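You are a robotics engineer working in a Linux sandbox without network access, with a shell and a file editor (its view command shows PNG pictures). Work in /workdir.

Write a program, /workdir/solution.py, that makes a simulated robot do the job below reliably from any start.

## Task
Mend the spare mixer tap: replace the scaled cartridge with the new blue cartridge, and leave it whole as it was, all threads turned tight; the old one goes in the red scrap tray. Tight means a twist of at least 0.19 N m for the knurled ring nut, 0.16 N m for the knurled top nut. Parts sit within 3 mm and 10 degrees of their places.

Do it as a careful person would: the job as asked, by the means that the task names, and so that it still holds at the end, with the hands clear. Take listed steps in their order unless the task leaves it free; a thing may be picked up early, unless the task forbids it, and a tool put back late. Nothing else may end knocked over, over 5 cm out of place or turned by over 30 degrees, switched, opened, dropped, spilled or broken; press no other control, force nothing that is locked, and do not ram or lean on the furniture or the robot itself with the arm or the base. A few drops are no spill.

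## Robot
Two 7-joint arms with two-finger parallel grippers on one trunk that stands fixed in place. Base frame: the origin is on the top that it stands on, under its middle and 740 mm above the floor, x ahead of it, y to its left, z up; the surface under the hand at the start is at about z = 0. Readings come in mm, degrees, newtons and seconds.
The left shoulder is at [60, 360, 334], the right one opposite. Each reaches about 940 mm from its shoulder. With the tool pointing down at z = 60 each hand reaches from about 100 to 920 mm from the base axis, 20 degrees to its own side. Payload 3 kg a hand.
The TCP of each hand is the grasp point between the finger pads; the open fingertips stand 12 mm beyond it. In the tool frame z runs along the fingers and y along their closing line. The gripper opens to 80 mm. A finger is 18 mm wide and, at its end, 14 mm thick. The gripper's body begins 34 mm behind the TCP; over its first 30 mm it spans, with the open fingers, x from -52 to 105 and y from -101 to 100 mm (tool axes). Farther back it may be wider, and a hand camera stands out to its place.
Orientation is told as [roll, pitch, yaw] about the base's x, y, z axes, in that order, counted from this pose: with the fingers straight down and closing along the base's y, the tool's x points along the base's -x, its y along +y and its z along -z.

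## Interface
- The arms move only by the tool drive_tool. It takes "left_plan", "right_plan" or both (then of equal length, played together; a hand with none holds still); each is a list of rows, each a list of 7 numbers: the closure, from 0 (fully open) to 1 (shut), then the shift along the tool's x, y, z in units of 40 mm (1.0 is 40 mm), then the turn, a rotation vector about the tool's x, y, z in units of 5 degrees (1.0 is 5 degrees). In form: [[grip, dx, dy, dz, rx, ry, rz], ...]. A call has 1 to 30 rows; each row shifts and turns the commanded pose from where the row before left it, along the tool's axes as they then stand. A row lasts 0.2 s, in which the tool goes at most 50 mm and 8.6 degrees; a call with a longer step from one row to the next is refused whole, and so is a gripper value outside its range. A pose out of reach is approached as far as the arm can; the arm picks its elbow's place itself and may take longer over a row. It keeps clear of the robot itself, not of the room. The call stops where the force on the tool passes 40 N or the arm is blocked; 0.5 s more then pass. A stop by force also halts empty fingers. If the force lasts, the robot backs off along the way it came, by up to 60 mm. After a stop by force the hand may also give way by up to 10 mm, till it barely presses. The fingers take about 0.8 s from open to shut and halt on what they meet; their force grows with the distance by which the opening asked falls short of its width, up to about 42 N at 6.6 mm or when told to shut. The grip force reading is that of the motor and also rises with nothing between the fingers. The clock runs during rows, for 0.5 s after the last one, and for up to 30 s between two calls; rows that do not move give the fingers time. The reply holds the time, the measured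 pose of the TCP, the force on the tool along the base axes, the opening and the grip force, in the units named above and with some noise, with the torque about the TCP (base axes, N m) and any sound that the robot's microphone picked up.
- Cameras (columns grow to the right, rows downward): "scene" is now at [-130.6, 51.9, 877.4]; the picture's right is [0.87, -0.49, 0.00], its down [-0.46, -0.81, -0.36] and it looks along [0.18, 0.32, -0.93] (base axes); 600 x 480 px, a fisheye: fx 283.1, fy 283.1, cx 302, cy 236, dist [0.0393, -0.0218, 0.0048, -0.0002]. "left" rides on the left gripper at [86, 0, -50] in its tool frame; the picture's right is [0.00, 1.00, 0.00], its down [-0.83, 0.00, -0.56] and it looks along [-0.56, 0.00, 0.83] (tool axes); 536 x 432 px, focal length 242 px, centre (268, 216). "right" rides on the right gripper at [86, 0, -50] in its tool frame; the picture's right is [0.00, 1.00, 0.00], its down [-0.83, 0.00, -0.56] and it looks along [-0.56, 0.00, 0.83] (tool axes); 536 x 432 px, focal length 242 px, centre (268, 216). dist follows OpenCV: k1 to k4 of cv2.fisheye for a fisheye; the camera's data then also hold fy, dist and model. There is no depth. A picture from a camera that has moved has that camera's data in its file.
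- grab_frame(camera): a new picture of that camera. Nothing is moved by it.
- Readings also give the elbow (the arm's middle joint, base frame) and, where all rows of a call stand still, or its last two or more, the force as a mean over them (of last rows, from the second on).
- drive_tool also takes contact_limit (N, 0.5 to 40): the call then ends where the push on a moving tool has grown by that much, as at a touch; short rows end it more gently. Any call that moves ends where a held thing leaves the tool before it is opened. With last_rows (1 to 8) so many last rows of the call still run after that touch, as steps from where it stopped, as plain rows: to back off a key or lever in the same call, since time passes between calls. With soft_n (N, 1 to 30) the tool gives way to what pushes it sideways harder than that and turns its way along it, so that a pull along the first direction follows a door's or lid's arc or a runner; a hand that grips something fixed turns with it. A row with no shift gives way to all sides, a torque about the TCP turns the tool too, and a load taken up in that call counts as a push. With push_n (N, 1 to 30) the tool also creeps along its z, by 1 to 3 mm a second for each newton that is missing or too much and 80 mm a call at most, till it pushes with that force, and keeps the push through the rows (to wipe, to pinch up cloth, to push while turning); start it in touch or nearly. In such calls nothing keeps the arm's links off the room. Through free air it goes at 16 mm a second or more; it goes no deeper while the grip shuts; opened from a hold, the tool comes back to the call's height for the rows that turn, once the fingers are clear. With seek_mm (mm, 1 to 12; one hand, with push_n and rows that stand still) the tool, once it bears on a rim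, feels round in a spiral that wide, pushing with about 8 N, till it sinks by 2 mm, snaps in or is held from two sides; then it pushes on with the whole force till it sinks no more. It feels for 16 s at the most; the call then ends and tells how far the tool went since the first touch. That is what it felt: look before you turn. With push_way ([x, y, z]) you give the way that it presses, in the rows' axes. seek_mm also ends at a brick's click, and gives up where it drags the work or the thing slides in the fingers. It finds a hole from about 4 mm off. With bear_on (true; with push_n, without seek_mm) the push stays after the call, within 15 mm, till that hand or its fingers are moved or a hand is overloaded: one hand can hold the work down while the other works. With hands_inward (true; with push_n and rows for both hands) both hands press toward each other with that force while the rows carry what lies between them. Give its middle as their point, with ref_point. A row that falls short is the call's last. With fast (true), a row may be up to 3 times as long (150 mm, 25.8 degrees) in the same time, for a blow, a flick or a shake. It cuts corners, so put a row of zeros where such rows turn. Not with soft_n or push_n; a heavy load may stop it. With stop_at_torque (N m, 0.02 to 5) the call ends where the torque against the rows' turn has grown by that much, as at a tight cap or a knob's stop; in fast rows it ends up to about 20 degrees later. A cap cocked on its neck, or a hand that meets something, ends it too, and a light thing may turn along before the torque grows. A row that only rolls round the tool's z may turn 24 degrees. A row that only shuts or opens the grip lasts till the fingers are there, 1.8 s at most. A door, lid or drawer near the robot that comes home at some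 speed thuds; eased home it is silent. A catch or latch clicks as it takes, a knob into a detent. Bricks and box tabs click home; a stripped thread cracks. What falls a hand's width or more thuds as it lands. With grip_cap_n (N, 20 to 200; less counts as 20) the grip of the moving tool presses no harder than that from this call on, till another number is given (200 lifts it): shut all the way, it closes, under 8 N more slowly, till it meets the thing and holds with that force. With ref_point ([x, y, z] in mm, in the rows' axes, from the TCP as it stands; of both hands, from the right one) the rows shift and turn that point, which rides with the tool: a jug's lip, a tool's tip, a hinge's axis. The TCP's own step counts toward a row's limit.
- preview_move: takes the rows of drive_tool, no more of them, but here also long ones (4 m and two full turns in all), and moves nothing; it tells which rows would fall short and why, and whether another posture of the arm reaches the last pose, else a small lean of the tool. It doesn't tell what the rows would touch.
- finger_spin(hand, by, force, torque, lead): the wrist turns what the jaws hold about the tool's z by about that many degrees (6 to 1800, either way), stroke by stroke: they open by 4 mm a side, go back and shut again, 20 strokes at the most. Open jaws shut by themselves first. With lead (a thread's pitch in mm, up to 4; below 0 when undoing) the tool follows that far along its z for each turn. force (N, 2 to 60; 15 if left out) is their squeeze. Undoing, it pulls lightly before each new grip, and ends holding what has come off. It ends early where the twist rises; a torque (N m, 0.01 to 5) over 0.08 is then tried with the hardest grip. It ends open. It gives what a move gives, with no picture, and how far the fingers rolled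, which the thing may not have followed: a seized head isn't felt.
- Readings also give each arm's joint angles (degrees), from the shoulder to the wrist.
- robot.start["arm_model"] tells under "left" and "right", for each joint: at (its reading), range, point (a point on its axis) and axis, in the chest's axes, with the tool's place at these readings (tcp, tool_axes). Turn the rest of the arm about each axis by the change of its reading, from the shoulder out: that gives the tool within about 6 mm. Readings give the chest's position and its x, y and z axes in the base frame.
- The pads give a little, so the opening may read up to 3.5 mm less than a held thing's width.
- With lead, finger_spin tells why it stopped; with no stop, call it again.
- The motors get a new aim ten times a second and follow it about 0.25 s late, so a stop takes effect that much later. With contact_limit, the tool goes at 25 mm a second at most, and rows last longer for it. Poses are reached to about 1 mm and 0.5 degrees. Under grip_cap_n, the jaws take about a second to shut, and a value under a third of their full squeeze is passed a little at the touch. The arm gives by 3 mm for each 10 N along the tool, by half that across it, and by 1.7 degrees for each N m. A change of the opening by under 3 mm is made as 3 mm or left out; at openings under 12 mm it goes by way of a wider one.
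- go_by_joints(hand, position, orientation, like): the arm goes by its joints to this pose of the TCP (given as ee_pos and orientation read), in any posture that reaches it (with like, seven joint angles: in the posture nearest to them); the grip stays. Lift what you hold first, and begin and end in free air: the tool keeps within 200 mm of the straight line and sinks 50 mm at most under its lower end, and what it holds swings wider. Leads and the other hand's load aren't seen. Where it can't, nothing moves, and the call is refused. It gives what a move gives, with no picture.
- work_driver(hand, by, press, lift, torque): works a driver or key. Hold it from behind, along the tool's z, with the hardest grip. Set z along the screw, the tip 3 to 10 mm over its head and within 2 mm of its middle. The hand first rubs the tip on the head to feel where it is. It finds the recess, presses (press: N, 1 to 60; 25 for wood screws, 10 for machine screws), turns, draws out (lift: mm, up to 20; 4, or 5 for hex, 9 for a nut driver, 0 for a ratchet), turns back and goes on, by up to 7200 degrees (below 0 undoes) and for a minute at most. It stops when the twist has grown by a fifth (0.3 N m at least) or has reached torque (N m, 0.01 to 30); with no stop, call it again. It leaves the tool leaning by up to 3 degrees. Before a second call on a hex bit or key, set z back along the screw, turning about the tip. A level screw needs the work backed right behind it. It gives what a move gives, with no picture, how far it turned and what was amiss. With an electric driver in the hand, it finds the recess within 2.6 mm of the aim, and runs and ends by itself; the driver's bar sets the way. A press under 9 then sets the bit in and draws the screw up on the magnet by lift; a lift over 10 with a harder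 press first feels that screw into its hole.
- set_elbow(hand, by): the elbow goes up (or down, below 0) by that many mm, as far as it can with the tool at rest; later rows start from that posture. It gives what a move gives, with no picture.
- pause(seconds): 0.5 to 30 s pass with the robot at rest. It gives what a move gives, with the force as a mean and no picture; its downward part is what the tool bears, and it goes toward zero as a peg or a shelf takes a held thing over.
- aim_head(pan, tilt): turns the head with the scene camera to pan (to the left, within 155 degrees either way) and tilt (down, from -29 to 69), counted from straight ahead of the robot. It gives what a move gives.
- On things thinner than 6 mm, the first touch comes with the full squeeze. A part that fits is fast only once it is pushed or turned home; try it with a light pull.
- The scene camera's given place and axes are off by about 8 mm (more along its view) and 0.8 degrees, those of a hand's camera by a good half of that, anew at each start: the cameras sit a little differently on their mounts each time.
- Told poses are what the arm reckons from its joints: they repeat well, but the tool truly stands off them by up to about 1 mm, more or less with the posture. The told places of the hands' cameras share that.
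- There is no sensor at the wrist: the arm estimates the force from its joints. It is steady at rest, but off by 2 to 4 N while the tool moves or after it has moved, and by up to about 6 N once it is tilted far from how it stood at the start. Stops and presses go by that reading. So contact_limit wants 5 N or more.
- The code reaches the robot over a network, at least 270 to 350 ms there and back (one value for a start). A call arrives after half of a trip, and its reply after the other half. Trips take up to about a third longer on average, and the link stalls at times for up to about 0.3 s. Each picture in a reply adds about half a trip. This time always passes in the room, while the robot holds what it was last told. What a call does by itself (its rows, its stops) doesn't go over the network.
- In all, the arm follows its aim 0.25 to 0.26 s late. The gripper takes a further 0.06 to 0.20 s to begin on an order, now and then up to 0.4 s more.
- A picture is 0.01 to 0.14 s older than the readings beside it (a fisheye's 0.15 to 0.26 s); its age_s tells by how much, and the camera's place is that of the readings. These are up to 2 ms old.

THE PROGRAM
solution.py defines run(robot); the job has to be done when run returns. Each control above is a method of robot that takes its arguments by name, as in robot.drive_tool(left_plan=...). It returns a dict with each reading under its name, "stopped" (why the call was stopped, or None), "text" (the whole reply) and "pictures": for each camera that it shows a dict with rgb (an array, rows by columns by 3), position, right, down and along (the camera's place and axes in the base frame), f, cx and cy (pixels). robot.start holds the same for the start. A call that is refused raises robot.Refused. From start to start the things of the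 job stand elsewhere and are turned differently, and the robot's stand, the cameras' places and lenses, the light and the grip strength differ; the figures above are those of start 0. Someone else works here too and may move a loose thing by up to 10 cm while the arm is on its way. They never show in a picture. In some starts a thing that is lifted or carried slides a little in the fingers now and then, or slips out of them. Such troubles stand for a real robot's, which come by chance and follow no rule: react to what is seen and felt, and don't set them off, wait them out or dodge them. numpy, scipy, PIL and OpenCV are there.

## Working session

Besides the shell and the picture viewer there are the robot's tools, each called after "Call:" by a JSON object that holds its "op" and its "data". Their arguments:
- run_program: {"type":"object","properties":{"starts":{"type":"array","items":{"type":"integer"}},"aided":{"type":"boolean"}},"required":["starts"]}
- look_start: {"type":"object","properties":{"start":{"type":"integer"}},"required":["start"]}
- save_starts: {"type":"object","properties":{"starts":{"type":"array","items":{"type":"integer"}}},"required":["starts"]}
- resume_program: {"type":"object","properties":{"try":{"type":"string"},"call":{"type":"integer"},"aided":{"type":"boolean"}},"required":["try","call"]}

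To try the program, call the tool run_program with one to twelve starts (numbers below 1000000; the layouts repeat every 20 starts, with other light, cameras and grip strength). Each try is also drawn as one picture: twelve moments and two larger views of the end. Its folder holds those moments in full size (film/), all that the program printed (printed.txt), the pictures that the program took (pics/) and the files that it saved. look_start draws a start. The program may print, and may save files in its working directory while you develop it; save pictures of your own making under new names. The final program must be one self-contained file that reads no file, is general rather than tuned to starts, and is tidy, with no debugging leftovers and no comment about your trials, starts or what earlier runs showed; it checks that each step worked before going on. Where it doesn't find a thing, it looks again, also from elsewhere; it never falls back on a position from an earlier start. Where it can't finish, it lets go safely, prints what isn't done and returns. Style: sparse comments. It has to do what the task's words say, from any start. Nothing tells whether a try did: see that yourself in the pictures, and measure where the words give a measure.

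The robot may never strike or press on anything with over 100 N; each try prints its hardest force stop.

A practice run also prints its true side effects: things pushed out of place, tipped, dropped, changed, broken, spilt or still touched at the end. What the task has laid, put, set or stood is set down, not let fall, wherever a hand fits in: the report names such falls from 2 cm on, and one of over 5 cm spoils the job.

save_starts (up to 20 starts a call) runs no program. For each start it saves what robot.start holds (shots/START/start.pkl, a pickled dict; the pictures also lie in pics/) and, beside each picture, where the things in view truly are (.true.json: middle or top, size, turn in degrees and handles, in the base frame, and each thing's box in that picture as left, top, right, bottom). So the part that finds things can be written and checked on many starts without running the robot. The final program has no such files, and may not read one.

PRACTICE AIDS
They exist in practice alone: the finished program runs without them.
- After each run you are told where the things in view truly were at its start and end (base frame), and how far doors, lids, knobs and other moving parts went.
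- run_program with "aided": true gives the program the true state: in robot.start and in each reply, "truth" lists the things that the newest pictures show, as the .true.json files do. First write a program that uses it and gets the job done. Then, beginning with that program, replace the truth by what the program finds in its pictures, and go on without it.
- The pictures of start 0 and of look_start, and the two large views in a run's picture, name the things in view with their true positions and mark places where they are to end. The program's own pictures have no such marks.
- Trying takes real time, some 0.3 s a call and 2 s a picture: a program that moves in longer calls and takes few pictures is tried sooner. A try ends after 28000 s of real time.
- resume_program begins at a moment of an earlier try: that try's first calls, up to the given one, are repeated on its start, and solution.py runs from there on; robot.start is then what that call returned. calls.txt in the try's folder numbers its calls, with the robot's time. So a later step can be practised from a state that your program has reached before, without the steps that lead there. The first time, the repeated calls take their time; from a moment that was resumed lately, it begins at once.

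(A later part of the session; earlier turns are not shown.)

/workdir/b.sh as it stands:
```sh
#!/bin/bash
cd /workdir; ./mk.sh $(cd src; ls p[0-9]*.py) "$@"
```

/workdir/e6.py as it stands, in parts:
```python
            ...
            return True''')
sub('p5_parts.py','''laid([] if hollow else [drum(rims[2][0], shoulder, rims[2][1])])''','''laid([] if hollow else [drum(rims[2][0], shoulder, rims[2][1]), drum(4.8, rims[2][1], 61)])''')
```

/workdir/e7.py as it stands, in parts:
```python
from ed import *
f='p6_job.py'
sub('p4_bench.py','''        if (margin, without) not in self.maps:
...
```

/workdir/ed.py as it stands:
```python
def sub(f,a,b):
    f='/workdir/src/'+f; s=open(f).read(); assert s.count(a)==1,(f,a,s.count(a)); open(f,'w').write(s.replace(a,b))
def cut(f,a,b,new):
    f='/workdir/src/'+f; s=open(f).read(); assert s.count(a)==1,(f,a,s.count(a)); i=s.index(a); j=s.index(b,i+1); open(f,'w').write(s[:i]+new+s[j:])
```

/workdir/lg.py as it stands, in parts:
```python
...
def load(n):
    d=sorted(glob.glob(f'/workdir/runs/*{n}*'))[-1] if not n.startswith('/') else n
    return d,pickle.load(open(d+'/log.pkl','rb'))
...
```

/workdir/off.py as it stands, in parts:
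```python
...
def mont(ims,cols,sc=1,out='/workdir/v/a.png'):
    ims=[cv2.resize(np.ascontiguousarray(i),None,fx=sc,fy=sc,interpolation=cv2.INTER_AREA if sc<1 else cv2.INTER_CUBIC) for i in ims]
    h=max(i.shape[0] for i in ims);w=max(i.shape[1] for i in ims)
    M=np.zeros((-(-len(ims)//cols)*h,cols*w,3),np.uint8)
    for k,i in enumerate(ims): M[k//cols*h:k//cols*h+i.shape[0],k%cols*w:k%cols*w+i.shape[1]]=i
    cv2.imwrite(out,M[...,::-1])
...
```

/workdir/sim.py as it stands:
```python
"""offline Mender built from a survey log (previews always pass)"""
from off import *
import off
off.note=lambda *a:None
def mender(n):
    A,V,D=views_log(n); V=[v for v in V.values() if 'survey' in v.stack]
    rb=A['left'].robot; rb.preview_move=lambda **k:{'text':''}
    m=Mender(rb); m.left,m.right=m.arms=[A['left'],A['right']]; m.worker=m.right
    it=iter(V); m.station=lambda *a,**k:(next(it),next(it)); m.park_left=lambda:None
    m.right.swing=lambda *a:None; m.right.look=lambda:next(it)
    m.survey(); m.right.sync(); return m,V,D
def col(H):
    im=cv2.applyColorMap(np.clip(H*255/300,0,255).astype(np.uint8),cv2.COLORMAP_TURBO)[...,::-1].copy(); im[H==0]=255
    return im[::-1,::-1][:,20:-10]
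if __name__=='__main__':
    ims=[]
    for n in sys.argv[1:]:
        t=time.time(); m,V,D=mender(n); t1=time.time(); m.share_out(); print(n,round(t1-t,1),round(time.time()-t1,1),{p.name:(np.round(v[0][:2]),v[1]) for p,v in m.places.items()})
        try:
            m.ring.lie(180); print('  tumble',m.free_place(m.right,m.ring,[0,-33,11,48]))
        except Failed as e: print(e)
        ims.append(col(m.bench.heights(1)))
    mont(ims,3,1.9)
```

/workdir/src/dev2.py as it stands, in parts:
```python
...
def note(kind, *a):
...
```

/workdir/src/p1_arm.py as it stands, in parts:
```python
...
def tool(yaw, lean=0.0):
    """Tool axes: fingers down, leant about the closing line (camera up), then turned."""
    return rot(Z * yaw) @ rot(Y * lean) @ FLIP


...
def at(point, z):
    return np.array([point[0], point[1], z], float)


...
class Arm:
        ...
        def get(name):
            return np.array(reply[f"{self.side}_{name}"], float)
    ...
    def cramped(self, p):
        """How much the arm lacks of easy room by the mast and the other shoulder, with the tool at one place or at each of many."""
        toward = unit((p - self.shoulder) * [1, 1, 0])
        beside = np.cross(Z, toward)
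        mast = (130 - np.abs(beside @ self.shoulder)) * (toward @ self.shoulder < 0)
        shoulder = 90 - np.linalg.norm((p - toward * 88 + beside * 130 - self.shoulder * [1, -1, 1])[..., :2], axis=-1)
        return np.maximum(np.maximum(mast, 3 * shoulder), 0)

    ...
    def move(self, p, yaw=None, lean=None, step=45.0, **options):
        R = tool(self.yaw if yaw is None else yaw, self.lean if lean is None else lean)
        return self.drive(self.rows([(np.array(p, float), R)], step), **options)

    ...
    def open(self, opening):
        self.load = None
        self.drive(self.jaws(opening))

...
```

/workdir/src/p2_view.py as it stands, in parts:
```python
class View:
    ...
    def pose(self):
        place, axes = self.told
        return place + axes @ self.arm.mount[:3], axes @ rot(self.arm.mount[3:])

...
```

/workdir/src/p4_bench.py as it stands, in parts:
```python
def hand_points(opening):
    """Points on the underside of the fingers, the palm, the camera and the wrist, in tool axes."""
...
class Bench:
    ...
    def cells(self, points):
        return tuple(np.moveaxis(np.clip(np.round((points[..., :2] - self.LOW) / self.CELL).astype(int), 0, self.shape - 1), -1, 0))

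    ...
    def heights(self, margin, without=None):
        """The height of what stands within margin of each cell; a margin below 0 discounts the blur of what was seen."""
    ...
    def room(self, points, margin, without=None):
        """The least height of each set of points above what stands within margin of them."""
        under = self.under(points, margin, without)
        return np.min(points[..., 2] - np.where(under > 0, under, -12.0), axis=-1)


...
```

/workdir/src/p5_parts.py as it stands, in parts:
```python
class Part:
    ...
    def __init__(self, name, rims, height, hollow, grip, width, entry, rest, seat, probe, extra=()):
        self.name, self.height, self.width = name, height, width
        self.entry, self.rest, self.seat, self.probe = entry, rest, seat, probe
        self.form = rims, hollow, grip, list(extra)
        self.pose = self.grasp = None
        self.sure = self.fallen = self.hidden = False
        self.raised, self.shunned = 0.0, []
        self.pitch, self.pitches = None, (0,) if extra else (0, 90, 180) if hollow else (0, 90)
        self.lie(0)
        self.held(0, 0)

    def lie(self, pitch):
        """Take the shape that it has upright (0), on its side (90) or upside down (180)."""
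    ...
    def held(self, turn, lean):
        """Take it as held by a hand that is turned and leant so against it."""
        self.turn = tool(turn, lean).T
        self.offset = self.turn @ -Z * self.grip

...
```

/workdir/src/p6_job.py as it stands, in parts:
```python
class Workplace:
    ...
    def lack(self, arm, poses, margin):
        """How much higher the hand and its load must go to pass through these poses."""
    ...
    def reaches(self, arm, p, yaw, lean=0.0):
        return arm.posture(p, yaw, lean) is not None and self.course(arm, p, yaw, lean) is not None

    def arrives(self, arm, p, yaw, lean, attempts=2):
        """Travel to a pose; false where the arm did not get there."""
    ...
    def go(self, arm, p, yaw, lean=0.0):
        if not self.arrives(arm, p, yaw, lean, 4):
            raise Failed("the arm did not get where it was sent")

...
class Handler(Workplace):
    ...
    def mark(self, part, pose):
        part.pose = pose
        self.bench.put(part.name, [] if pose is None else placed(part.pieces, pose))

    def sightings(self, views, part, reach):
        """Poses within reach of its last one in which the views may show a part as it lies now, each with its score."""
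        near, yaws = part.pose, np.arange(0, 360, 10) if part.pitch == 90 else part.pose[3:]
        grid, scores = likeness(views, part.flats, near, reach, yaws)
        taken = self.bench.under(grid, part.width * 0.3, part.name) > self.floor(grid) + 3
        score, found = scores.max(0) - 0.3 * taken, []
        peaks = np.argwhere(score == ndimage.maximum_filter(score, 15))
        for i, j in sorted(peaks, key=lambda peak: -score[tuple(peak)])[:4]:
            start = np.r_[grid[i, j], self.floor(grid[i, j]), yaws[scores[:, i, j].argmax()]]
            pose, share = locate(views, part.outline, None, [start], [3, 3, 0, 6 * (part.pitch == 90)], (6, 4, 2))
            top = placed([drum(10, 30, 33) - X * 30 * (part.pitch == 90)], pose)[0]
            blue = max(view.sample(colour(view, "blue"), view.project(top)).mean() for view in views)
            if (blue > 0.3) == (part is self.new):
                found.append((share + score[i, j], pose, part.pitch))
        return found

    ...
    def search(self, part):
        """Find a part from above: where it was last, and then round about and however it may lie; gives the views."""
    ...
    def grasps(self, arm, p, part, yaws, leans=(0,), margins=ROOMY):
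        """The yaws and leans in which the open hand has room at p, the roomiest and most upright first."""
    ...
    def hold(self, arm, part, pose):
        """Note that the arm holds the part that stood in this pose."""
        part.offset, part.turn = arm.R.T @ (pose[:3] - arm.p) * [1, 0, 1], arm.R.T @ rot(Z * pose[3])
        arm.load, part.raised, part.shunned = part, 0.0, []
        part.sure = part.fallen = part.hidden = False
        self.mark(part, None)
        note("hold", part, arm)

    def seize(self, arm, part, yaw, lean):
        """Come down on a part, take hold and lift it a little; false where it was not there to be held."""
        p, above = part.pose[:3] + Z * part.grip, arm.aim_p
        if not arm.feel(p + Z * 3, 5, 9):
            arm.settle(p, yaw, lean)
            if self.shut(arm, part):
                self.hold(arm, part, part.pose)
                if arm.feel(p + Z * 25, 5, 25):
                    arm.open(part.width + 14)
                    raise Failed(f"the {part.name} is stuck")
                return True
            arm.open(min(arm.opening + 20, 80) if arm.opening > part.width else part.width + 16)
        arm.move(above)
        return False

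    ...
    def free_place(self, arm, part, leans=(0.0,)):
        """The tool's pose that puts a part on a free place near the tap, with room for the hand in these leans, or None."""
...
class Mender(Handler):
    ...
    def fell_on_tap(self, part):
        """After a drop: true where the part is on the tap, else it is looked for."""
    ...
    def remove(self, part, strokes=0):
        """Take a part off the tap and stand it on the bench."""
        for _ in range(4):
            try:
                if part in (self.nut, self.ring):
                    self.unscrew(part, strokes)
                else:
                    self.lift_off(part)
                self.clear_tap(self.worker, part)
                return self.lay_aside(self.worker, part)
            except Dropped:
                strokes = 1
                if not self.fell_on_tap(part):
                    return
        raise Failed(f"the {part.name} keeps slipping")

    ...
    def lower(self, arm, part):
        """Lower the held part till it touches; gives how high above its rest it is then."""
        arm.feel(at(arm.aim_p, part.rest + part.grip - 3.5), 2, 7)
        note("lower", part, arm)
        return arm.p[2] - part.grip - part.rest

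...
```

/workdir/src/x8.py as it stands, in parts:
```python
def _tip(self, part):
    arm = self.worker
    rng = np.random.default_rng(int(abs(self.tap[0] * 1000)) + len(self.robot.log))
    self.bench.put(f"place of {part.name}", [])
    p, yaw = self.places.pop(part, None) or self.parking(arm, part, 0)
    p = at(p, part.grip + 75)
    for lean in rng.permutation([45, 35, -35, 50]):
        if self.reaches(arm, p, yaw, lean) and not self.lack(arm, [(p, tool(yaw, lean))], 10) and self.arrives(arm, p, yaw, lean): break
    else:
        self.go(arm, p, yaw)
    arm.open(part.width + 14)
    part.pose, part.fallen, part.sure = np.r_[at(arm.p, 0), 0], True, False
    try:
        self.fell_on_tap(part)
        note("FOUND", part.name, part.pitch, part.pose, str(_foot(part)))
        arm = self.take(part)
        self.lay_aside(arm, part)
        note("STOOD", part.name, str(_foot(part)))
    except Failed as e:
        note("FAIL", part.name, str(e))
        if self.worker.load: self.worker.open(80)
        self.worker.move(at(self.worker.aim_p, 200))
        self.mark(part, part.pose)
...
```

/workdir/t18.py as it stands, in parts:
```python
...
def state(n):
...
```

```bash
cd /workdir && python lg.py 036_start100 0 600 "STOP.*(40|passed|blocked|backed)" | cut -c1-330; sed -n '/^4[5-9][0-9] /p' runs/036_start102/notes.txt | cut -c1-160;  grep -E "^(4[0-9][0-9]) " runs/036_start100/notes.txt | cut -c1-160
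```

```text
382 532s r tip:ring nut/take:ring nut/pick:ring nut/seize:ring nut/settle [250.5 240.1  14.5] y82 w61.7 F[-2  0  2] T0.01 STOP stopped in row 3 (right hand): the force on the tool passed its limit at 40 N (the readings are from after the
459 dropped new cartridge l at[370.1 419.9 123.8] lean0 w38.7 inhand[-37.2  -0.1  87.8] tilt0 
468 standing new cartridge -0.3
469 FOUND new cartridge 0 [370.1 419.9   0.    0. ] (array([407.27, 420.21,  36.  ]), -122.0, 0)
480 spy new cartridge v1 1.40p0e[-0.2  0.2] moved37 tilt0
493 spy new cartridge v2 1.32p0e[0.3 0.2] 0.43p90e[-21.9 -23.6] 0.33p90e[  6.2 -22.5] moved0 tilt0
408 spy new cartridge v2 1.50p0e[ 0.2 -0.4] moved1 tilt0
408 lug 88 err 1 0.00
409 choice new cartridge [20 15 10  5] (np.float64(425.5), 0)
415 spy new cartridge v1 1.08p0e[-0.1 -0.4] moved0 tilt0
420 hold new cartridge r at[308.8 177.9  49.3] lean0 w24.8 inhand[-0.6  0.1 13.3] tilt0 
430 dropped new cartridge r at[309.7  60.2 124.4] lean0 w38.9 inhand[ 0.1  0.3 88.4] tilt0 
435 standing new cartridge -0.1
436 FOUND new cartridge 0 [309.7  60.2   0.    0. ] (array([309.6 ,  60.46,  36.  ]), 111.0, 0)
442 spy new cartridge v1 1.40p0e[ 0.6 -0.5] 0.41p90e[-31.4   0.8] moved0 tilt0
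455 spy new cartridge v2 1.16p0e[ 0.1 -0.2] moved1 tilt0
466 spy new cartridge v2 1.51p0e[ 0.2 -0.3] moved0 tilt0
466 lug 22 err 1 0.00
467 choice new cartridge [20 15 10  5] (np.float64(187.0), 0)
473 spy new cartridge v1 1.09p0e[ 0.1 -0.7] 0.23p0e[25.3 -0.8] moved0 tilt0
478 hold new cartridge r at[309.7  59.9  49.2] lean-0 w24.8 inhand[-0.1  0.5 13.2] tilt0 
484 carry new cartridge r at[310.2  59.8 109.8] lean0 w24.8 inhand[ 0.7 -0.5 13.8] tilt0 
486 down new cartridge -0.3
490 spy new cartridge v1 0.88p0e[-1.  -0.6] moved1 tilt0
490 STOOD new cartridge (array([309.46,  60.36,  36.  ]), -76.0, 0)
```

```bash
cd /workdir && python lg.py 036_start100 374 392 | cut -c1-330; grep -E "^(3[6-9][0-9]) " runs/036_start100/notes.txt | cut -c1-160; python - <<'E'
from lg import *
d,D=load('036_start100'); print(D['log'][382]['reply']['text'][:900]); print(D['log'][382]['kw'])
E
```

```text
374 prev ing nut/take:ring nut/choose_grasp:ring nut/reaches/course/can ok
375 522s r job/_tip:ring nut/take:ring nut/pick:ring nut/open [335.7 229.  149.1] y-8 w61.7 F[0 0 2] T-0.08 
376 prev b/_tip:ring nut/take:ring nut/pick:ring nut/arrives/course/can ok
377 525s r job/_tip:ring nut/take:ring nut/pick:ring nut/arrives/follow [250.5 240.4  98.5] y83 w61.7 F[0 2 1] T-0.08 
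378 526s r job/_tip:ring nut/take:ring nut/pick:ring nut/arrives/follow [250.6 240.6  74.1] y82 w61.7 F[1 0 0] T-0.10 
379 527s r job/_tip:ring nut/take:ring nut/pick:ring nut/look [250.3 240.5  73.9] y82 w61.7 F[1 0 2] T-0.03 
380 LOOK job/_tip:ring nut/take:ring nut/pick:ring nut/look new[309 180  36]y177t0 lev[229 160   8]y165t0 ring[250 241   8]y79t0 dome[359 110  14]y-92t0 nut[140  50   8]y165t0 tray[ 88 142  13]y17t0
381 531s r :ring nut/take:ring nut/pick:ring nut/seize:ring nut/feel/move [250.6 240.2  17. ] y82 w61.7 F[-2  3  1] T0.05 
382 532s r tip:ring nut/take:ring nut/pick:ring nut/seize:ring nut/settle [250.5 240.1  14.5] y82 w61.7 F[-2  0  2] T0.01 STOP stopped in row 3 (right hand): the force on the tool passed its limit at 40 N (the readings are from after the
383 534s r g nut/take:ring nut/pick:ring nut/seize:ring nut/shut:ring nut [250.4 240.2  14.5] y82 w45.5 F[-2  0  2] T0.01 
384 LOOK g nut/pick:ring nut/seize:ring nut/hold:ring nut/note:ring nut new[309 180  36]y177t0 lev[229 160   8]y165t0 ring[250 241   8]y79t0 dome[359 110  14]y-92t0 nut[140  50   8]y165t0 tray[ 88 142  13]y17t0
385 536s r :ring nut/take:ring nut/pick:ring nut/seize:ring nut/feel/move [249.3 240.9  39.1] y82 w45.5 F[-1 -1  0] T0.05 
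386 prev aside:ring nut/parking:ring nut/free_place:ring nut/course/can ok
387 prev job/_tip:ring nut/lay_aside:ring nut/arrives/course/can ok
388 542s r job/_tip:ring nut/lay_aside:ring nut/arrives/follow [339.6  10.1 130.5] y-165 w45.5 F[-1  1  0] T-0.06 
389 543s r job/_tip:ring nut/lay_aside:ring nut/arrives/follow [340.   10.   75.2] y-165 w45.5 F[-1  2 -1] T-0.04 
390 LOOK e:ring nut/set_down:ring nut/touch_down:ring nut/note:ring nut new[309 180  36]y177t0 lev[229 160   8]y165t0 ring[339  10  68]y-168t0 dome[359 110  14]y-92t0 nut[140  50   8]y165t0 tray[ 88 142  13]y17t0
391 547s r aside:ring nut/set_down:ring nut/touch_down:ring nut/feel/move [340.5  10.4  25.2] y-165 w45.5 F[-2  0  1] T-0.01 
362 spy ring nut v2 1.50p0e[ 0.2 -0.3] 1.25p180e[ 0.3 -0.3] 0.27p90e[ -1.3 -19.4] moved0 tilt0
374 spy ring nut v2 1.75p0e[0.4 0.1] moved0 tilt0
374 FOUND ring nut 0 [250.44 241.13   0.     0.  ] (array([250., 241.,   8.]), 79.0, 0)
375 choice ring nut [20 15 10  5] (np.float64(82.5), 15)
381 spy ring nut v1 1.57p0e[ 0.2 -0.4] 0.27p0e[101.9 -78.9] 0.20p0e[-125. -102.] moved0 tilt0
385 hold ring nut r at[250.4 240.2  14.5] lean15 w45.5 inhand[-2.4  0.5  6.1] tilt0 
391 carry ring nut r at[340.   10.   75.2] lean15 w45.5 inhand[-2.9 -0.3  6.7] tilt0 
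393 down ring nut -1.1
397 spy ring nut v1 1.42p0e[0.7 0.2] moved1 tilt0
397 STOOD ring nut (array([339.,  10.,   8.]), -168.0, 0)
clock: 532.1
left_ee_pos: [-407.4, 753.3, 258.2]
left_orientation: [0.3, 0.2, 139.9]
left_wrist_force: [-1.1, 0.7, 1.3]
left_mean force: [-1.19, 0.71, 1.2]
left_torque: [-0.15, -0.02, 0.13]
left_opening: 79.9
left_grasp_force: 0.0
left_joint angles: [-135.4, 15.1, -4.7, 110.0, 1.2, 55.2, -0.7]
left_elbow: [-60.0, 469.2, 617.9]
right_ee_pos: [250.5, 240.1, 14.5]
right_orientation: [0.0, 15.4, 82.3]
right_wrist_force: [-1.7, 0.1, 1.6]
right_mean force: [-2.1, -0.44, 8.03]
right_torque: [0.02, -0.25, 0.01]
right_opening: 61.7
right_grasp_force: 0.0
right_joint angles: [75.8, 48.6, -3.2, 92.1, 0.0, 54.6, -9.1]
right_elbow: [136.0, -78.9, 481.1]
right joints allow a turn about the tool's z of: [140.0, -220.0]
chest position: [-0.1, -0.1, 334.0]
chest axes: [[1.0, 0.0, 0.0], [0.0, 1.0, 0.0], [0.0, 0.0, 1.0]]
head pan, tilt: [40.4, 68.8]
stops so far: 1, the hardest at 40 N
stopped in row 3 (ri
{'right_plan': [[0.22875, -0.019411428382688247, 2.113319986500059e-15, 0.07244443697167818, -2.431606933495652e-17, 3.842272461845754e-16, 2.3495283066547023e-17], [0.22875, 0.0, 0.0, 0.0, 0.0, 0.0, 0.0], [0.22875, 0.0, 0.0, 0.0, 0.0, 0.0, 0.0], [0.22875, 0.0, 0.0, 0.0, 0.0, 0.0, 0.0]]}
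```

```bash
cd /workdir && python - <<'E'
from ed import *
sub('p6_job.py','''        p, above = part.pose[:3] + Z * part.grip, arm.aim_p
''','''        tips = 12 * np.cos(np.radians(lean)) + 9 * np.sin(np.radians(abs(lean)))
        p, above = part.pose[:3] + Z * max(part.grip, tips + 2), arm.aim_p
''')
sub('p6_job.py','''        arm.load, part.raised, part.shunned = part, 0.0, []
''','''        arm.load, part.hang, part.raised, part.shunned = part, arm.p[2] - pose[2], 0.0, []
''')
sub('p6_job.py','''part.rest + part.grip - 3.5), 2, 7)''','''part.rest + part.hang - 3.5), 2, 7)''')
sub('p6_job.py','''return arm.p[2] - part.grip - part.rest''','''return arm.p[2] - part.hang - part.rest''')
sub('p5_parts.py','''self.raised, self.shunned = 0.0, []''','''self.hang, self.raised, self.shunned = grip, 0.0, []''')
sub('dev2.py','part.grip - part.rest','part.hang - part.rest')
sub('x8.py','''if self.reaches(arm, p, yaw, lean) and not self.lack(arm, [(p, tool(yaw, lean))], 10) and''','''if self.bench.room(hand_points(60) @ tool(yaw, lean).T + p, 10) > 5 and self.reaches(arm, p, yaw, lean) and''')
sub('x8.py','[45, 35, -35, 50]','[60, 50, 70, -40]')
sub('x8.py','''    for lean in rng.permutation([60, 50, 70, -40]):''','''    for lean, yaw in [(l, y) for l in (rng.choice([50, 65]), 45, -38) for y in yaw + np.arange(0, 360, 45)]:''')
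sub('x8.py','''        self.go(arm, p, yaw)
''','''        note("NOLEAN")
''')
sub('x8.py','''        self.fell_on_tap(part)''','''        self.worker.move(at(self.worker.aim_p, 150)); self.search(part)''')
E
./b.sh dev1.py dev2.py x8.py
```

```text
1862 ../solution.py
```

Call:
{"op": "run_program", "data": {"starts": [104,105,106,109,102,100], "aided": true}}

```text
start 104: the program ran to its end; ended at 606 s after 429 calls; force stops 0; side effects: none; picture: runs/037_start104/film.png
truly, at the start (base frame, mm): blue cartridge middle [370.0, 186.0, 36.0], turned 107.0 degrees; loose chrome lever middle [282.0, 135.0, 125.0], turned -90.0 degrees; chrome dome middle [282.0, 95.0, 103.0], turned -90.0 degrees; knurled top nut middle [282.0, 95.0, 141.0], turned -90.0 degrees; mend scrap top [198.0, 279.0, 4.0], turned 81.0 degrees; vent tube middle [462.0, -43.0, 51.0], turned 90.0 degrees; tap leaflet middle [616.0, 197.0, 133.0], turned -88.0 degrees; vent tube middle [462.0, -105.0, 51.0], turned 90.0 degrees; green baby bottle middle [357.0, -50.0, 55.0], turned -70.0 degrees; vent tube middle [462.0, -167.0, 51.0], turned 90.0 degrees; pan support middle [347.0, 650.0, 22.0], turned -70.0 degrees; vent stand middle [462.0, -105.0, 23.0], turned -90.0 degrees; yellow baby bottle middle [357.0, -133.0, 55.0], turned -50.0 degrees; yellow hood middle [247.0, -43.0, 23.0], turned 90.0 degrees
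truly, at the end (base frame, mm): blue cartridge middle [196.0, 122.0, 20.0], turned 59.0 degrees; loose chrome lever middle [160.0, 35.0, 8.0], turned 60.0 degrees; knurled ring nut middle [118.0, 258.0, 8.0], turned 16.0 degrees; chrome dome middle [400.0, 90.0, 14.0], turned -17.0 degrees; knurled top nut middle [351.0, 271.0, 8.0], turned 3.0 degrees; scaled cartridge middle [281.0, 95.0, 107.0], turned -90.0 degrees; mend scrap top [201.0, 290.0, 4.0], turned 74.0 degrees; yellow hood middle [247.0, -43.0, 23.0], turned 90.0 degrees; green baby bottle middle [357.0, -50.0, 55.0], turned -70.0 degrees; red scrap tray middle [201.0, 290.0, 13.0], turned 74.0 degrees; vent tube middle [462.0, -43.0, 51.0], turned 90.0 degrees; pink collar middle [247.0, -121.0, 10.0], turned 90.0 degrees; yellow baby bottle middle [357.0, -133.0, 55.0], turned -50.0 degrees; vent stand middle [462.0, -105.0, 23.0], turned -90.0 degrees; teat middle [247.0, -199.0, 19.0], turned 90.0 degrees; vent tube middle [462.0, -167.0, 51.0], turned 90.0 degrees
The tap is mended.

start 105: the program ran to its end; ended at 572 s after 391 calls; force stops 0; side effects: none; picture: runs/037_start105/film.png
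truly, at the start (base frame, mm): blue cartridge middle [366.0, 163.0, 36.0], turned 161.0 degrees; loose chrome lever middle [282.0, 85.0, 125.0], turned -90.0 degrees; chrome dome middle [282.0, 45.0, 103.0], turned -90.0 degrees; knurled top nut middle [282.0, 45.0, 141.0], turned -90.0 degrees; mend scrap top [217.0, 238.0, 4.0], turned -173.0 degrees; vent tube middle [462.0, -93.0, 51.0], turned 90.0 degrees; vent tube middle [462.0, -155.0, 51.0], turned 90.0 degrees; vent tube middle [462.0, -217.0, 51.0], turned 90.0 degrees; vent stand middle [462.0, -155.0, 23.0], turned -90.0 degrees; green baby bottle middle [357.0, -100.0, 55.0], turned -70.0 degrees; yellow baby bottle middle [357.0, -183.0, 55.0], turned -50.0 degrees; tap leaflet middle [612.0, 176.0, 133.0], turned -86.0 degrees; yellow hood middle [247.0, -93.0, 23.0], turned 90.0 degrees; baby bottle leaflet middle [631.0, -405.0, 133.0], turned -90.0 degrees; pink collar middle [247.0, -171.0, 10.0], turned 90.0 degrees
truly, at the end (base frame, mm): blue cartridge middle [377.0, 105.0, 17.0], turned 45.0 degrees; loose chrome lever middle [457.0, 40.0, 8.0], turned 151.0 degrees; knurled ring nut middle [440.0, 140.0, 8.0], turned 91.0 degrees; chrome dome middle [130.0, 91.0, 14.0], turned -7.0 degrees; knurled top nut middle [388.0, 207.0, 8.0], turned -76.0 degrees; scaled cartridge middle [281.0, 45.0, 107.0], turned -90.0 degrees; mend scrap top [217.0, 238.0, 4.0], turned -173.0 degrees; red scrap tray middle [217.0, 238.0, 13.0], turned -173.0 degrees; vent tube middle [462.0, -93.0, 51.0], turned 90.0 degrees; green baby bottle middle [357.0, -100.0, 55.0], turned -70.0 degrees; tap leaflet middle [612.0, 176.0, 133.0], turned -86.0 degrees; yellow hood middle [247.0, -93.0, 23.0],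 turned 90.0 degrees; vent tube middle [462.0, -155.0, 51.0], turned 90.0 degrees; yellow baby bottle middle [357.0, -183.0, 55.0], turned -50.0 degrees; vent stand middle [462.0, -155.0, 23.0], turned -90.0 degrees; pink collar middle [247.0, -171.0, 10.0], turned 90.0 degrees
The tap is mended.

start 106: the program ran to its end; ended at 670 s after 449 calls; force stops 0; side effects: none; picture: runs/037_start106/film.png
truly, at the start (base frame, mm): blue cartridge middle [180.0, 105.0, 36.0], turned -80.0 degrees; loose chrome lever middle [282.0, 85.0, 125.0], turned -90.0 degrees; chrome dome middle [282.0, 45.0, 103.0], turned -90.0 degrees; knurled top nut middle [282.0, 45.0, 141.0], turned -90.0 degrees; mend scrap top [282.0, 285.0, 4.0], turned -90.0 degrees; vent tube middle [462.0, -93.0, 51.0], turned 90.0 degrees; tap leaflet middle [613.0, 240.0, 133.0], turned -93.0 degrees; vent tube middle [462.0, -155.0, 51.0], turned 90.0 degrees; vent tube middle [462.0, -217.0, 51.0], turned 90.0 degrees; green baby bottle middle [357.0, -100.0, 55.0], turned -70.0 degrees; vent stand middle [462.0, -155.0, 23.0], turned -90.0 degrees
truly, at the end (base frame, mm): blue cartridge middle [401.0, -55.0, 17.0], turned 43.0 degrees; loose chrome lever middle [428.0, 70.0, 8.0], turned -134.0 degrees; knurled ring nut middle [170.0, 171.0, 8.0], turned -41.0 degrees; chrome dome middle [379.0, 141.0, 14.0], turned -36.0 degrees; knurled top nut middle [-9.0, 71.0, 8.0], turned -180.0 degrees; scaled cartridge middle [281.0, 45.0, 107.0], turned -90.0 degrees; mend scrap top [282.0, 285.0, 4.0], turned -90.0 degrees; vent tube middle [462.0, -93.0, 51.0], turned 90.0 degrees; vent tube middle [462.0, -155.0, 51.0], turned 90.0 degrees; vent tube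 middle [462.0, -217.0, 51.0], turned 90.0 degrees; green baby bottle middle [357.0, -100.0, 55.0], turned -70.0 degrees; vent stand middle [462.0, -155.0, 23.0], turned -90.0 degrees; yellow baby bottle middle [357.0, -183.0, 55.0], turned -50.0 degrees; yellow hood middle [247.0, -93.0, 23.0], turned 90.0 degrees; pink collar middle [247.0, -171.0, 10.0], turned 90.0 degrees; teat middle [247.0, -249.0, 19.0], turned 90.0 degrees
The tap is mended.

start 109: the program ran to its end; ended at 651 s after 450 calls; force stops 0; side effects: none; picture: runs/037_start109/film.png
truly, at the start (base frame, mm): blue cartridge middle [140.0, 72.0, 36.0], turned -87.0 degrees; loose chrome lever middle [282.0, 85.0, 125.0], turned -90.0 degrees; chrome dome middle [282.0, 45.0, 103.0], turned -90.0 degrees; knurled top nut middle [282.0, 45.0, 141.0], turned -90.0 degrees; mend scrap top [282.0, 285.0, 4.0], turned -90.0 degrees; vent tube middle [462.0, -93.0, 51.0], turned 90.0 degrees; vent tube middle [462.0, -155.0, 51.0], turned 90.0 degrees; vent tube middle [462.0, -217.0, 51.0], turned 90.0 degrees; tap leaflet middle [567.0, 177.0, 133.0], turned -105.0 degrees; vent stand middle [462.0, -155.0, 23.0], turned -90.0 degrees; green baby bottle middle [357.0, -100.0, 55.0], turned -70.0 degrees; yellow baby bottle middle [357.0, -183.0, 55.0], turned -50.0 degrees; pan support middle [347.0, 600.0, 22.0], turned -70.0 degrees; red scrap tray middle [282.0, 285.0, 13.0], turned -90.0 degrees; yellow hood middle [247.0, -93.0, 23.0], turned 90.0 degrees
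truly, at the end (base frame, mm): blue cartridge middle [342.0, 216.0, 17.0], turned 174.0 degrees; loose chrome lever middle [181.0, 46.0, 8.0], turned -82.0 degrees; knurled ring nut middle [180.0, 159.0, 8.0], turned 129.0 degrees; chrome dome middle [367.0, 110.0, 14.0], turned 47.0 degrees; knurled top nut middle [26.0, 119.0, 12.0], turned -88.0 degrees; scaled cartridge middle [280.0, 45.0, 107.0], turned -90.0 degrees; mend scrap top [281.0, 287.0, 4.0], turned -89.0 degrees; red scrap tray middle [281.0, 287.0, 13.0], turned -89.0 degrees; tap leaflet middle [567.0, 177.0, 133.0], turned -105.0 degrees; green baby bottle middle [357.0, -100.0, 55.0], turned -70.0 degrees; yellow hood middle [247.0, -93.0, 23.0], turned 90.0 degrees; vent tube middle [462.0, -93.0, 51.0], turned 90.0 degrees; pan support middle [347.0, 600.0, 22.0], turned -70.0 degrees; coffee pot ring middle [172.0, 610.0, 6.0], turned 90.0 degrees
The tap is mended.

start 102: the program ran to its end; ended at 634 s after 417 calls; force stops 0; side effects: none; picture: runs/037_start102/film.png
truly, at the start (base frame, mm): loose chrome lever middle [282.0, 385.0, 125.0], turned -90.0 degrees; chrome dome middle [282.0, 345.0, 103.0], turned -90.0 degrees; knurled top nut middle [282.0, 345.0, 141.0], turned -90.0 degrees; mend scrap top [282.0, 585.0, 4.0], turned -90.0 degrees; vent tube middle [462.0, 83.0, 51.0], turned 90.0 degrees; vent tube middle [462.0, 145.0, 51.0], turned 90.0 degrees; vent tube middle [462.0, 207.0, 51.0], turned 90.0 degrees; yellow baby bottle middle [357.0, 117.0, 55.0], turned -50.0 degrees; vent stand middle [462.0, 145.0, 23.0], turned -90.0 degrees; green baby bottle middle [357.0, 200.0, 55.0], turned -70.0 degrees; baby bottle leaflet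 middle [631.0, -105.0, 133.0], turned -90.0 degrees; tap leaflet middle [628.0, 493.0, 133.0], turned -90.0 degrees; yellow hood middle [247.0, 207.0, 23.0], turned 90.0 degrees
truly, at the end (base frame, mm): blue cartridge middle [391.0, 349.0, 36.0], turned -8.0 degrees; loose chrome lever middle [126.0, 199.0, 8.0], turned -29.0 degrees; knurled ring nut middle [0.0, 82.0, 8.0], turned -69.0 degrees; chrome dome middle [205.0, 116.0, 14.0], turned -89.0 degrees; knurled top nut middle [161.0, 180.0, 24.0], turned -16.0 degrees; scaled cartridge middle [280.0, 345.0, 107.0], turned -90.0 degrees; mend scrap top [282.0, 585.0, 4.0], turned -90.0 degrees; vent tube middle [462.0, 207.0, 51.0], turned 90.0 degrees; green baby bottle middle [357.0, 200.0, 55.0], turned -70.0 degrees; vent tube middle [462.0, 145.0, 51.0], turned 90.0 degrees; yellow hood middle [247.0, 207.0, 23.0], turned 90.0 degrees; yellow baby bottle middle [357.0, 117.0, 55.0], turned -50.0 degrees; vent stand middle [462.0, 145.0, 23.0], turned -90.0 degrees; tap leaflet middle [628.0, 493.0, 133.0], turned -90.0 degrees; vent tube middle [462.0, 83.0, 51.0], turned 90.0 degrees; pink collar middle [254.0, 130.0, 10.0], turned 85.0 degrees
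The tap is mended.

start 100: the program ran to its end; ended at 1099 s after 875 calls; force stops 0; side effects: none; picture: runs/037_start100/film.png
truly, at the start (base frame, mm): blue cartridge middle [309.0, 180.0, 36.0], turned 177.0 degrees; loose chrome lever middle [232.0, 35.0, 125.0], turned -90.0 degrees; chrome dome middle [232.0, -5.0, 103.0], turned -90.0 degrees; knurled top nut middle [232.0, -5.0, 141.0], turned -90.0 degrees; mend scrap top [88.0, 142.0, 4.0], turned 17.0 degrees; vent tube middle [412.0, -143.0, 51.0], turned 90.0 degrees; tap leaflet middle [520.0, 120.0, 133.0], turned -94.0 degrees; vent tube middle [412.0, -205.0, 51.0], turned 90.0 degrees; pan support middle [297.0, 550.0, 22.0], turned -70.0 degrees; vent tube middle [412.0, -267.0, 51.0], turned 90.0 degrees; green baby bottle middle [307.0, -150.0, 55.0], turned -70.0 degrees; vent stand middle [412.0, -205.0, 23.0], turned -90.0 degrees
truly, at the end (base frame, mm): blue cartridge middle [373.0, 44.0, 17.0], turned 57.0 degrees; loose chrome lever middle [228.0, 160.0, 8.0], turned 165.0 degrees; knurled ring nut middle [341.0, -1.0, 8.0], turned -71.0 degrees; chrome dome middle [376.0, 103.0, 14.0], turned -93.0 degrees; knurled top nut middle [190.0, 170.0, 24.0], turned 178.0 degrees; scaled cartridge middle [230.0, -5.0, 107.0], turned -90.0 degrees; mend scrap top [88.0, 142.0, 4.0], turned 17.0 degrees; vent tube middle [412.0, -143.0, 51.0], turned 90.0 degrees; tap leaflet middle [520.0, 120.0, 133.0], turned -94.0 degrees; green baby bottle middle [307.0, -150.0, 55.0], turned -70.0 degrees; vent tube middle [412.0, -205.0, 51.0], turned 90.0 degrees; yellow hood middle [197.0, -143.0, 23.0], turned 90.0 degrees; vent stand middle [412.0, -205.0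, 23.0], turned -90.0 degrees; yellow baby bottle middle [307.0, -233.0, 55.0], turned -50.0 degrees; vent tube middle [412.0, -267.0, 51.0], turned 90.0 degrees; pink collar middle [197.0, -221.0, 10.0], turned 90.0 degrees
The tap is mended.
```

```bash
cd /workdir; for d in runs/037*; do echo == $d; grep -E "FOUND|STOOD|FAIL|plan|tumble| go |NOLEAN" $d/notes.txt | sed -e 's/np.float64//g; s/np.int64//g; s/array//g; s/  */ /g' | cut -c1-200; done
```

```text
== runs/037_start100
115 NOLEAN 
158 FOUND top nut 0 [ 199. -220.3 0. 0. ] (([232., -5., 145.]), -77.0, 0)
169 FAIL top nut the top nut cannot be reached
227 FOUND dome 180 [344.09 134.06 0. 0. ] (([344., 133., 14.]), 63.0, 180)
236 plan dome 180 right (180, (340, 0), (([320., 290., 22.]), (45), -32), (([330. , 370. , 25.96]), (225), 56))
274 tumble 1.14 [0.5 0.4 0.2]
340 plan dome 90 right (0, ((43.78377540962373), 0), (([350. , 310. , 25.7]), (210), 45), (([320. , 290. , 16.94]), (45), -31))
421 plan dome 90 right (0, ((44.14223919278696), 0), (([350. , 310. , 25.7]), (210), 45), (([320. , 290. , 16.94]), (45), -31))
445 plan dome 90 right (180, ((226.1219708672203), 0), (([320. , 310. , 25.7]), (30), -32), (([290. , 380. , 21.39]), (240), 56))
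483 tumble -3.39 [0.1 1. 0.3]
579 STOOD dome (([361., 80., 14.]), -98.0, 0)
644 FOUND ring nut 180 [210.05 346.52 0. 0. ] (([210., 347., 8.]), -154.0, 180)
649 plan ring nut 180 right (0, (320, 45), None, (([280. , 300. , 31.77]), (135), -43))
671 tumble -1.17 [-1.7 1.7 0.7]
716 plan ring nut 90 right (180, ((315.84969774880506), 15), (([280. , 280. , 23.2]), (135), -32), (([290. , 230. , 17.08]), (105), 44))
758 tumble -1.18 [-1.8 1.3 -1.1]
822 STOOD ring nut (([340., 1., 8.]), -70.0, 0)
872 FOUND new cartridge 90 [384.38 35.88 0. 327.19] (([371.74, 44.82, 17. ]), 57.0, 90)
872 FAIL new cartridge the new cartridge has fallen over and cannot be stood up
== runs/037_start102
116 NOLEAN 
194 FAIL top nut the top nut was not found
259 FOUND dome 180 [205.34 116.57 0. 0. ] (([205., 116., 14.]), -89.0, 180)
259 FAIL dome the dome has fallen over and cannot be stood up
321 FOUND ring nut 180 [ 0.61 81.14 0. 0. ] (([ 0., 82., 8.]), -69.0, 180)
321 FAIL ring nut the ring nut has fallen over and cannot be stood up
390 FOUND new cartridge 0 [358.26 418.75 0. 226. ] (([358.06, 419.06, 36. ]), -45.0, 0)
415 STOOD new cartridge (([391.21, 350.49, 36. ]), -8.0, 0)
== runs/037_start104
159 FOUND top nut 0 [266.08 324.13 0. 0. ] (([266., 324., 8.]), 149.0, 0)
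199 STOOD top nut (([351., 271., 8.]), 3.0, 0)
269 FOUND dome 0 [366.28 56.07 0. 0. ] (([365., 56., 14.]), -17.0, 0)
294 STOOD dome (([400., 90., 14.]), -17.0, 0)
364 FOUND ring nut 0 [118.51 257.7 0. 0. ] (([118., 258., 8.]), 16.0, 0)
364 FAIL ring nut the ring nut cannot be reached
426 FOUND new cartridge 90 [206.67 115.69 0. 329.34] (([194.71, 122.77, 20. ]), 59.0, 83)
426 FAIL new cartridge the new cartridge has fallen over and cannot be stood up
== runs/037_start105
137 FOUND top nut 180 [387.88 207.19 0. 0. ] (([388., 207., 8.]), -76.0, 180)
148 FAIL top nut the top nut has fallen over and cannot be stood up
214 FOUND dome 0 [97.87 92.03 0. 0. ] (([98., 92., 14.]), -59.0, 0)
238 STOOD dome (([130., 91., 14.]), -7.0, 0)
270 go False 
309 FOUND ring nut 0 [397.61 260.35 0. 0. ] (([398., 260., 8.]), 114.0, 0)
335 STOOD ring nut (([440., 140., 8.]), 91.0, 0)
388 FOUND new cartridge 90 [384.83 94.88 0. 314.21] (([375.94, 106.06, 17. ]), 45.0, 90)
388 FAIL new cartridge the new cartridge has fallen over and cannot be stood up
== runs/037_start106
185 FOUND top nut 0 [-9.15 71.02 0. 0. ] (([-9., 71., 8.]), -180.0, 0)
197 FAIL top nut the top nut cannot be reached
267 FOUND dome 0 [360.07 120.47 0. 0. ] (([360., 120., 14.]), -21.0, 0)
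290 STOOD dome (([379., 141., 14.]), -36.0, 0)
368 FOUND ring nut 0 [137.17 170.67 0. 0. ] (([136., 171., 8.]), -83.0, 0)
395 STOOD ring nut (([170., 171., 8.]), -41.0, 0)
446 FOUND new cartridge 90 [409.97 -64.32 0. 311.6 ] (([399.98, -53.9 , 17. ]), 43.0, 90)
446 FAIL new cartridge the new cartridge has fallen over and cannot be stood up
== runs/037_start109
180 FAIL top nut the top nut was not found
281 FOUND dome 0 [367.56 118.05 0. 0. ] (([368., 118., 14.]), 47.0, 0)
305 STOOD dome (([367., 110., 14.]), 47.0, 0)
368 FOUND ring nut 0 [448.36 230.43 0. 0. ] (([449., 230., 8.]), 99.0, 0)
394 STOOD ring nut (([180., 159., 8.]), 129.0, 0)
447 FOUND new cartridge 90 [341.53 229.12 0. 83.76] (([341.84, 214.51, 17. ]), 174.0, 90)
447 FAIL new cartridge the new cartridge has fallen over and cannot be stood up
```

```bash
cd /workdir && cat > t22.py <<'E'
from t18 import *
def lying(n,name,pitch,pose):
    m=state(n); part=getattr(m,name); part.lie(pitch); m.mark(part,np.array(pose,float)); m.right.aim_p=np.array([300.,100,250]); return m,part
CASES=[('037_start100','new',90,[384.4,35.9,0,327]),('037_start104','new',90,[206.7,115.7,0,329]),('037_start105','new',90,[384.8,94.9,0,314]),('037_start106','new',90,[410,-64.3,0,311.6]),('037_start109','new',90,[341.5,229,0,84]),('037_start105','nut',180,[388,207,0,0]),('037_start102','dome',180,[205,116.6,0,0])]
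if __name__=='__main__':
  ims=[]
  for c in CASES:
    m,part=lying(*c); p=part.pose[:3]+Z*part.grip; facing=part.pose[3]; arm=m.right
    print(c)
    for turn in (0,180):
        print('  turn',turn,[(l,o[0][0].round()) for l in (0,15,-15,30,-30,45,-38) for o in [m.grasps(arm,p,part,[facing+turn],[l])] if o])
    for first,sense in ((-32,1),(45,-1),(-20,1),(30,-1)):
        turn=180*(sense>0); out=[]
        for angle in (88,76):
            part.held(turn,first); e=m.free_place(arm,part,[first+sense*angle,0]); out.append(e and (e[0].round(),e[1]))
        part.held(turn,0); b=m.free_place(arm,part,[0,first])
        print('  ',first,out,'between',b and (b[0].round(),b[1]))
    ims.append(cv2.resize(col(m.bench.heights(1)),None,fx=2,fy=2,interpolation=cv2.INTER_NEAREST)[30:,70:-130])
  mont(ims,4,1)
E
python t22.py 2>&1 | sed -e 's/np.float64//g; s/np.int64//g; s/array//g; s/  */ /g'
```

```text
('037_start100', 'new', 90, [384.4, 35.9, 0, 327])
 turn 0 []
 turn 180 []
 -32 [(([250., 200., 50.]), (90)), (([330., 70., 52.]), (180))] between (([270., 230., 17.]), (225))
 45 [(([260., 200., 50.]), (210)), (([290., 190., 52.]), (225))] between (([290., 230., 17.]), (105))
 -20 [None, (([250., 200., 52.]), (60))] between (([310., 200., 17.]), (15))
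 30 [(([260., 200., 61.]), (225)), (([250., 200., 52.]), (240))] between (([290., 220., 17.]), (15))
('037_start104', 'new', 90, [206.7, 115.7, 0, 329])
 turn 0 []
 turn 180 []
 -32 [(([200., 160., 50.]), (180)), (([400., 180., 52.]), (180))] between (([360., 200., 17.]), (180))
 45 [(([350., 200., 50.]), (195)), (([350., 210., 52.]), (195))] between (([410., 180., 17.]), (165))
 -20 [None, (([200., 150., 52.]), (180))] between (([360., 200., 17.]), (180))
 30 [(([360., 220., 61.]), (135)), (([350., 210., 52.]), (210))] between (([160., 150., 17.]), (15))
('037_start105', 'new', 90, [384.8, 94.9, 0, 314])
 turn 0 []
 turn 180 []
 -32 [(([140., 160., 50.]), (0)), (([200., 110., 52.]), (180))] between (([330., 250., 17.]), (255))
 45 [(([350., 160., 50.]), (210)), (([360., 110., 52.]), (180))] between (([370., 290., 17.]), (225))
 -20 [(([ 60., 130., 50.]), (30)), (([130., 150., 52.]), (30))] between (([360., 150., 17.]), (180))
 30 [(([370., 260., 61.]), (90)), (([350., 160., 52.]), (210))] between (([340., 270., 17.]), (15))
('037_start106', 'new', 90, [410, -64.3, 0, 311.6])
 turn 0 []
 turn 180 []
 -32 [(([140., 100., 50.]), (15)), (([170., 110., 52.]), (0))] between (([120., 130., 17.]), (240))
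 45 [(([370., 200., 50.]), (225)), (([370., 200., 52.]), (210))] between (([400., 220., 17.]), (165))
 -20 [None, (([140., 100., 52.]), (15))] between (([380., 240., 17.]), (0))
 30 [(([140., 110., 61.]), (210)), (([140., 110., 52.]), (225))] between (([140., 100., 17.]), (75))
('037_start109', 'new', 90, [341.5, 229, 0, 84])
 turn 0 []
 turn 180 []
 -32 [(([240., 190., 50.]), (180)), (([330., 180., 52.]), (30))] between (([130., 120., 17.]), (195))
 45 [(([330., 180., 50.]), (210)), (([340., 160., 52.]), (210))] between (([380., 370., 17.]), (180))
 -20 [None, (([240., 190., 52.]), (180))] between (([380., 230., 17.]), (0))
 30 [(([140., 120., 61.]), (240)), (([330., 180., 52.]), (210))] between (([120., 130., 17.]), (15))
('037_start105', 'nut', 180, [388, 207, 0, 0])
 turn 0 []
 turn 180 []
 -32 [(([390., 250., 21.]), (150)), (([380., 240., 17.]), (180))] between (([360., 200., 17.]), (240))
 45 [None, (([360., 200., 17.]), (240))] between (([380., 280., 17.]), (225))
 -20 [None, (([390., 250., 21.]), (150))] between (([360., 220., 17.]), (240))
 30 [None, None] between (([350., 240., 17.]), (90))
('037_start102', 'dome', 180, [205, 116.6, 0, 0])
 turn 0 []
 turn 180 []
 -32 [None, (([180., 70., 30.]), (165))] between (([ 90., 150., 22.]), (105))
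 45 [(([110., 150., 32.]), (225)), (([160., 90., 30.]), (255))] between (([130., 70., 22.]), (75))
 -20 [None, None] between (([150., 120., 22.]), (75))
 30 [None, (([110., 150., 37.]), (225))] between (([170., 90., 22.]), (180))
```

View /workdir/v/a.png

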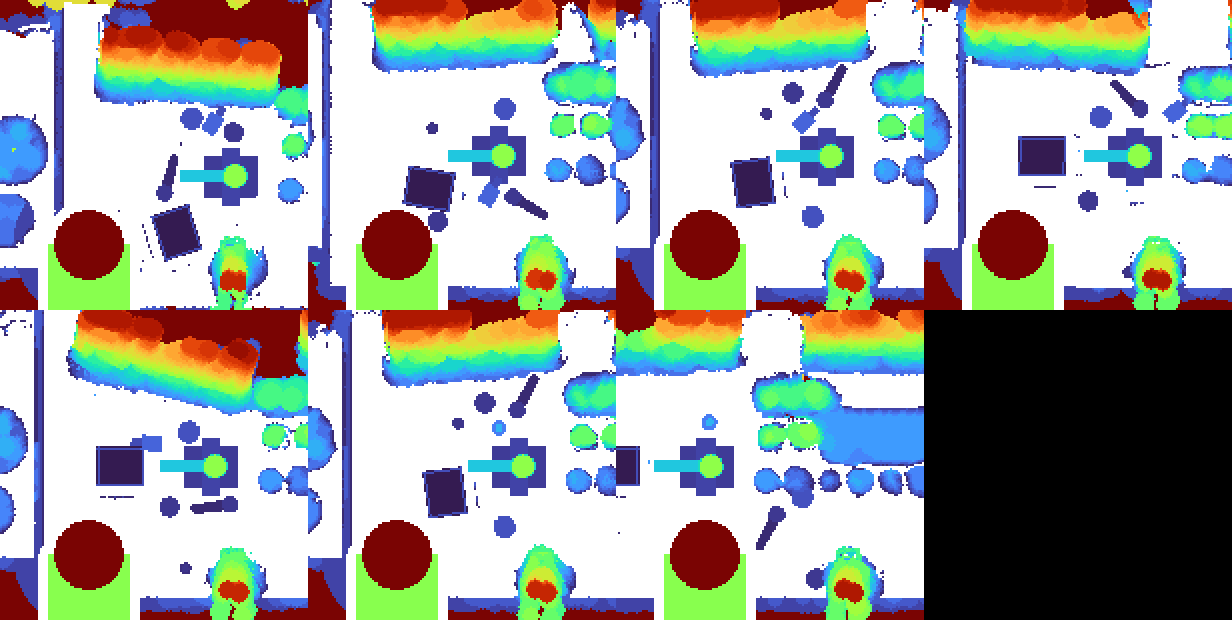

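```bash
cd /workdir && cat > t23.py <<'E'
from lg import *
n=0
for d in sorted(glob.glob('/workdir/runs/0*')):
    if int(d.split('/')[-1][:3])<24 or d.split('/')[-1][:3] in ('030','032','036','037'): continue
    try: L=pickle.load(open(d+'/log.pkl','rb'))['log']
    except Exception: continue
    n+=1
    for i,e in enumerate(L):
        r=e.get('reply',{})
        if 'left the tool' in r.get('text',''):
            s='left' if 'left_plan' in e['kw'] else 'right'
            name=[x.split(':')[1] for x in e['stack'] if ':' in x]; name=name[-1] if name else 'old'
            j=max(k for k in range(i) if any('shut' in x for x in L[k]['stack']) and 'clock' in L[k].get('reply',{}))
            key={'new cartridge':'blue c','old':'scaled','old cartridge':'scaled'}.get(name,name)
            ts=[t for f in L[i:i+40] for t in f.get('reply',{}).get('truth',[]) if key in t['name'] and 'centre' in t and f['call']=='grab_frame']
            print(d[-12:],name,e['stack'][-3:-1],'grip',L[j]['reply'][s+'_ee_pos'],'drop',r[s+'_ee_pos'],'dt',round(r['clock']-L[j]['reply']['clock']),[(t['centre'],t['tilt']) for t in ts[:1]])
print(n)
E
python t23.py | cut -c1-260
```

```text
/027_start65 lever ['feel', 'move'] grip [400.1, 50.1, 14.5] drop [399.9, 50.8, 39.1] dt 3 [([430.0, 75.0, 8.0], 0)]
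/027_start70 top nut ['go', 'follow'] grip [231.8, 94.6, 150.2] drop [335.0, 159.5, 141.2] dt 14 [([321.0, 170.0, 8.0], 180)]
/033_start99 top nut ['go', 'follow'] grip [281.8, 45.1, 150.5] drop [281.5, 44.5, 177.9] dt 12 [([277.0, 45.0, 147.0], 33)]
/034_start99 dome ['go', 'follow'] grip [389.6, 40.6, 21.3] drop [311.9, 45.7, 179.6] dt 6 [([382.0, 40.0, 14.0], 0)]
035_start106 new cartridge ['go', 'follow'] grip [181.6, 105.7, 49.0] drop [203.5, 95.3, 150.4] dt 5 [([180.0, 106.0, 36.0], 0)]
50
```

```bash
cd /workdir && python - <<'E'
from ed import *
sub('p6_job.py','''        score, found = scores.max(0) - 0.3 * taken, []
''','''        foreign = ndimage.minimum_filter(self.bench.seen, 5)[self.bench.cells(grid)] > 0
        score, found = scores.max(0) - 0.3 * taken - foreign, []
''')
E
./b.sh dev1.py dev2.py
```

```text
1828 ../solution.py
```

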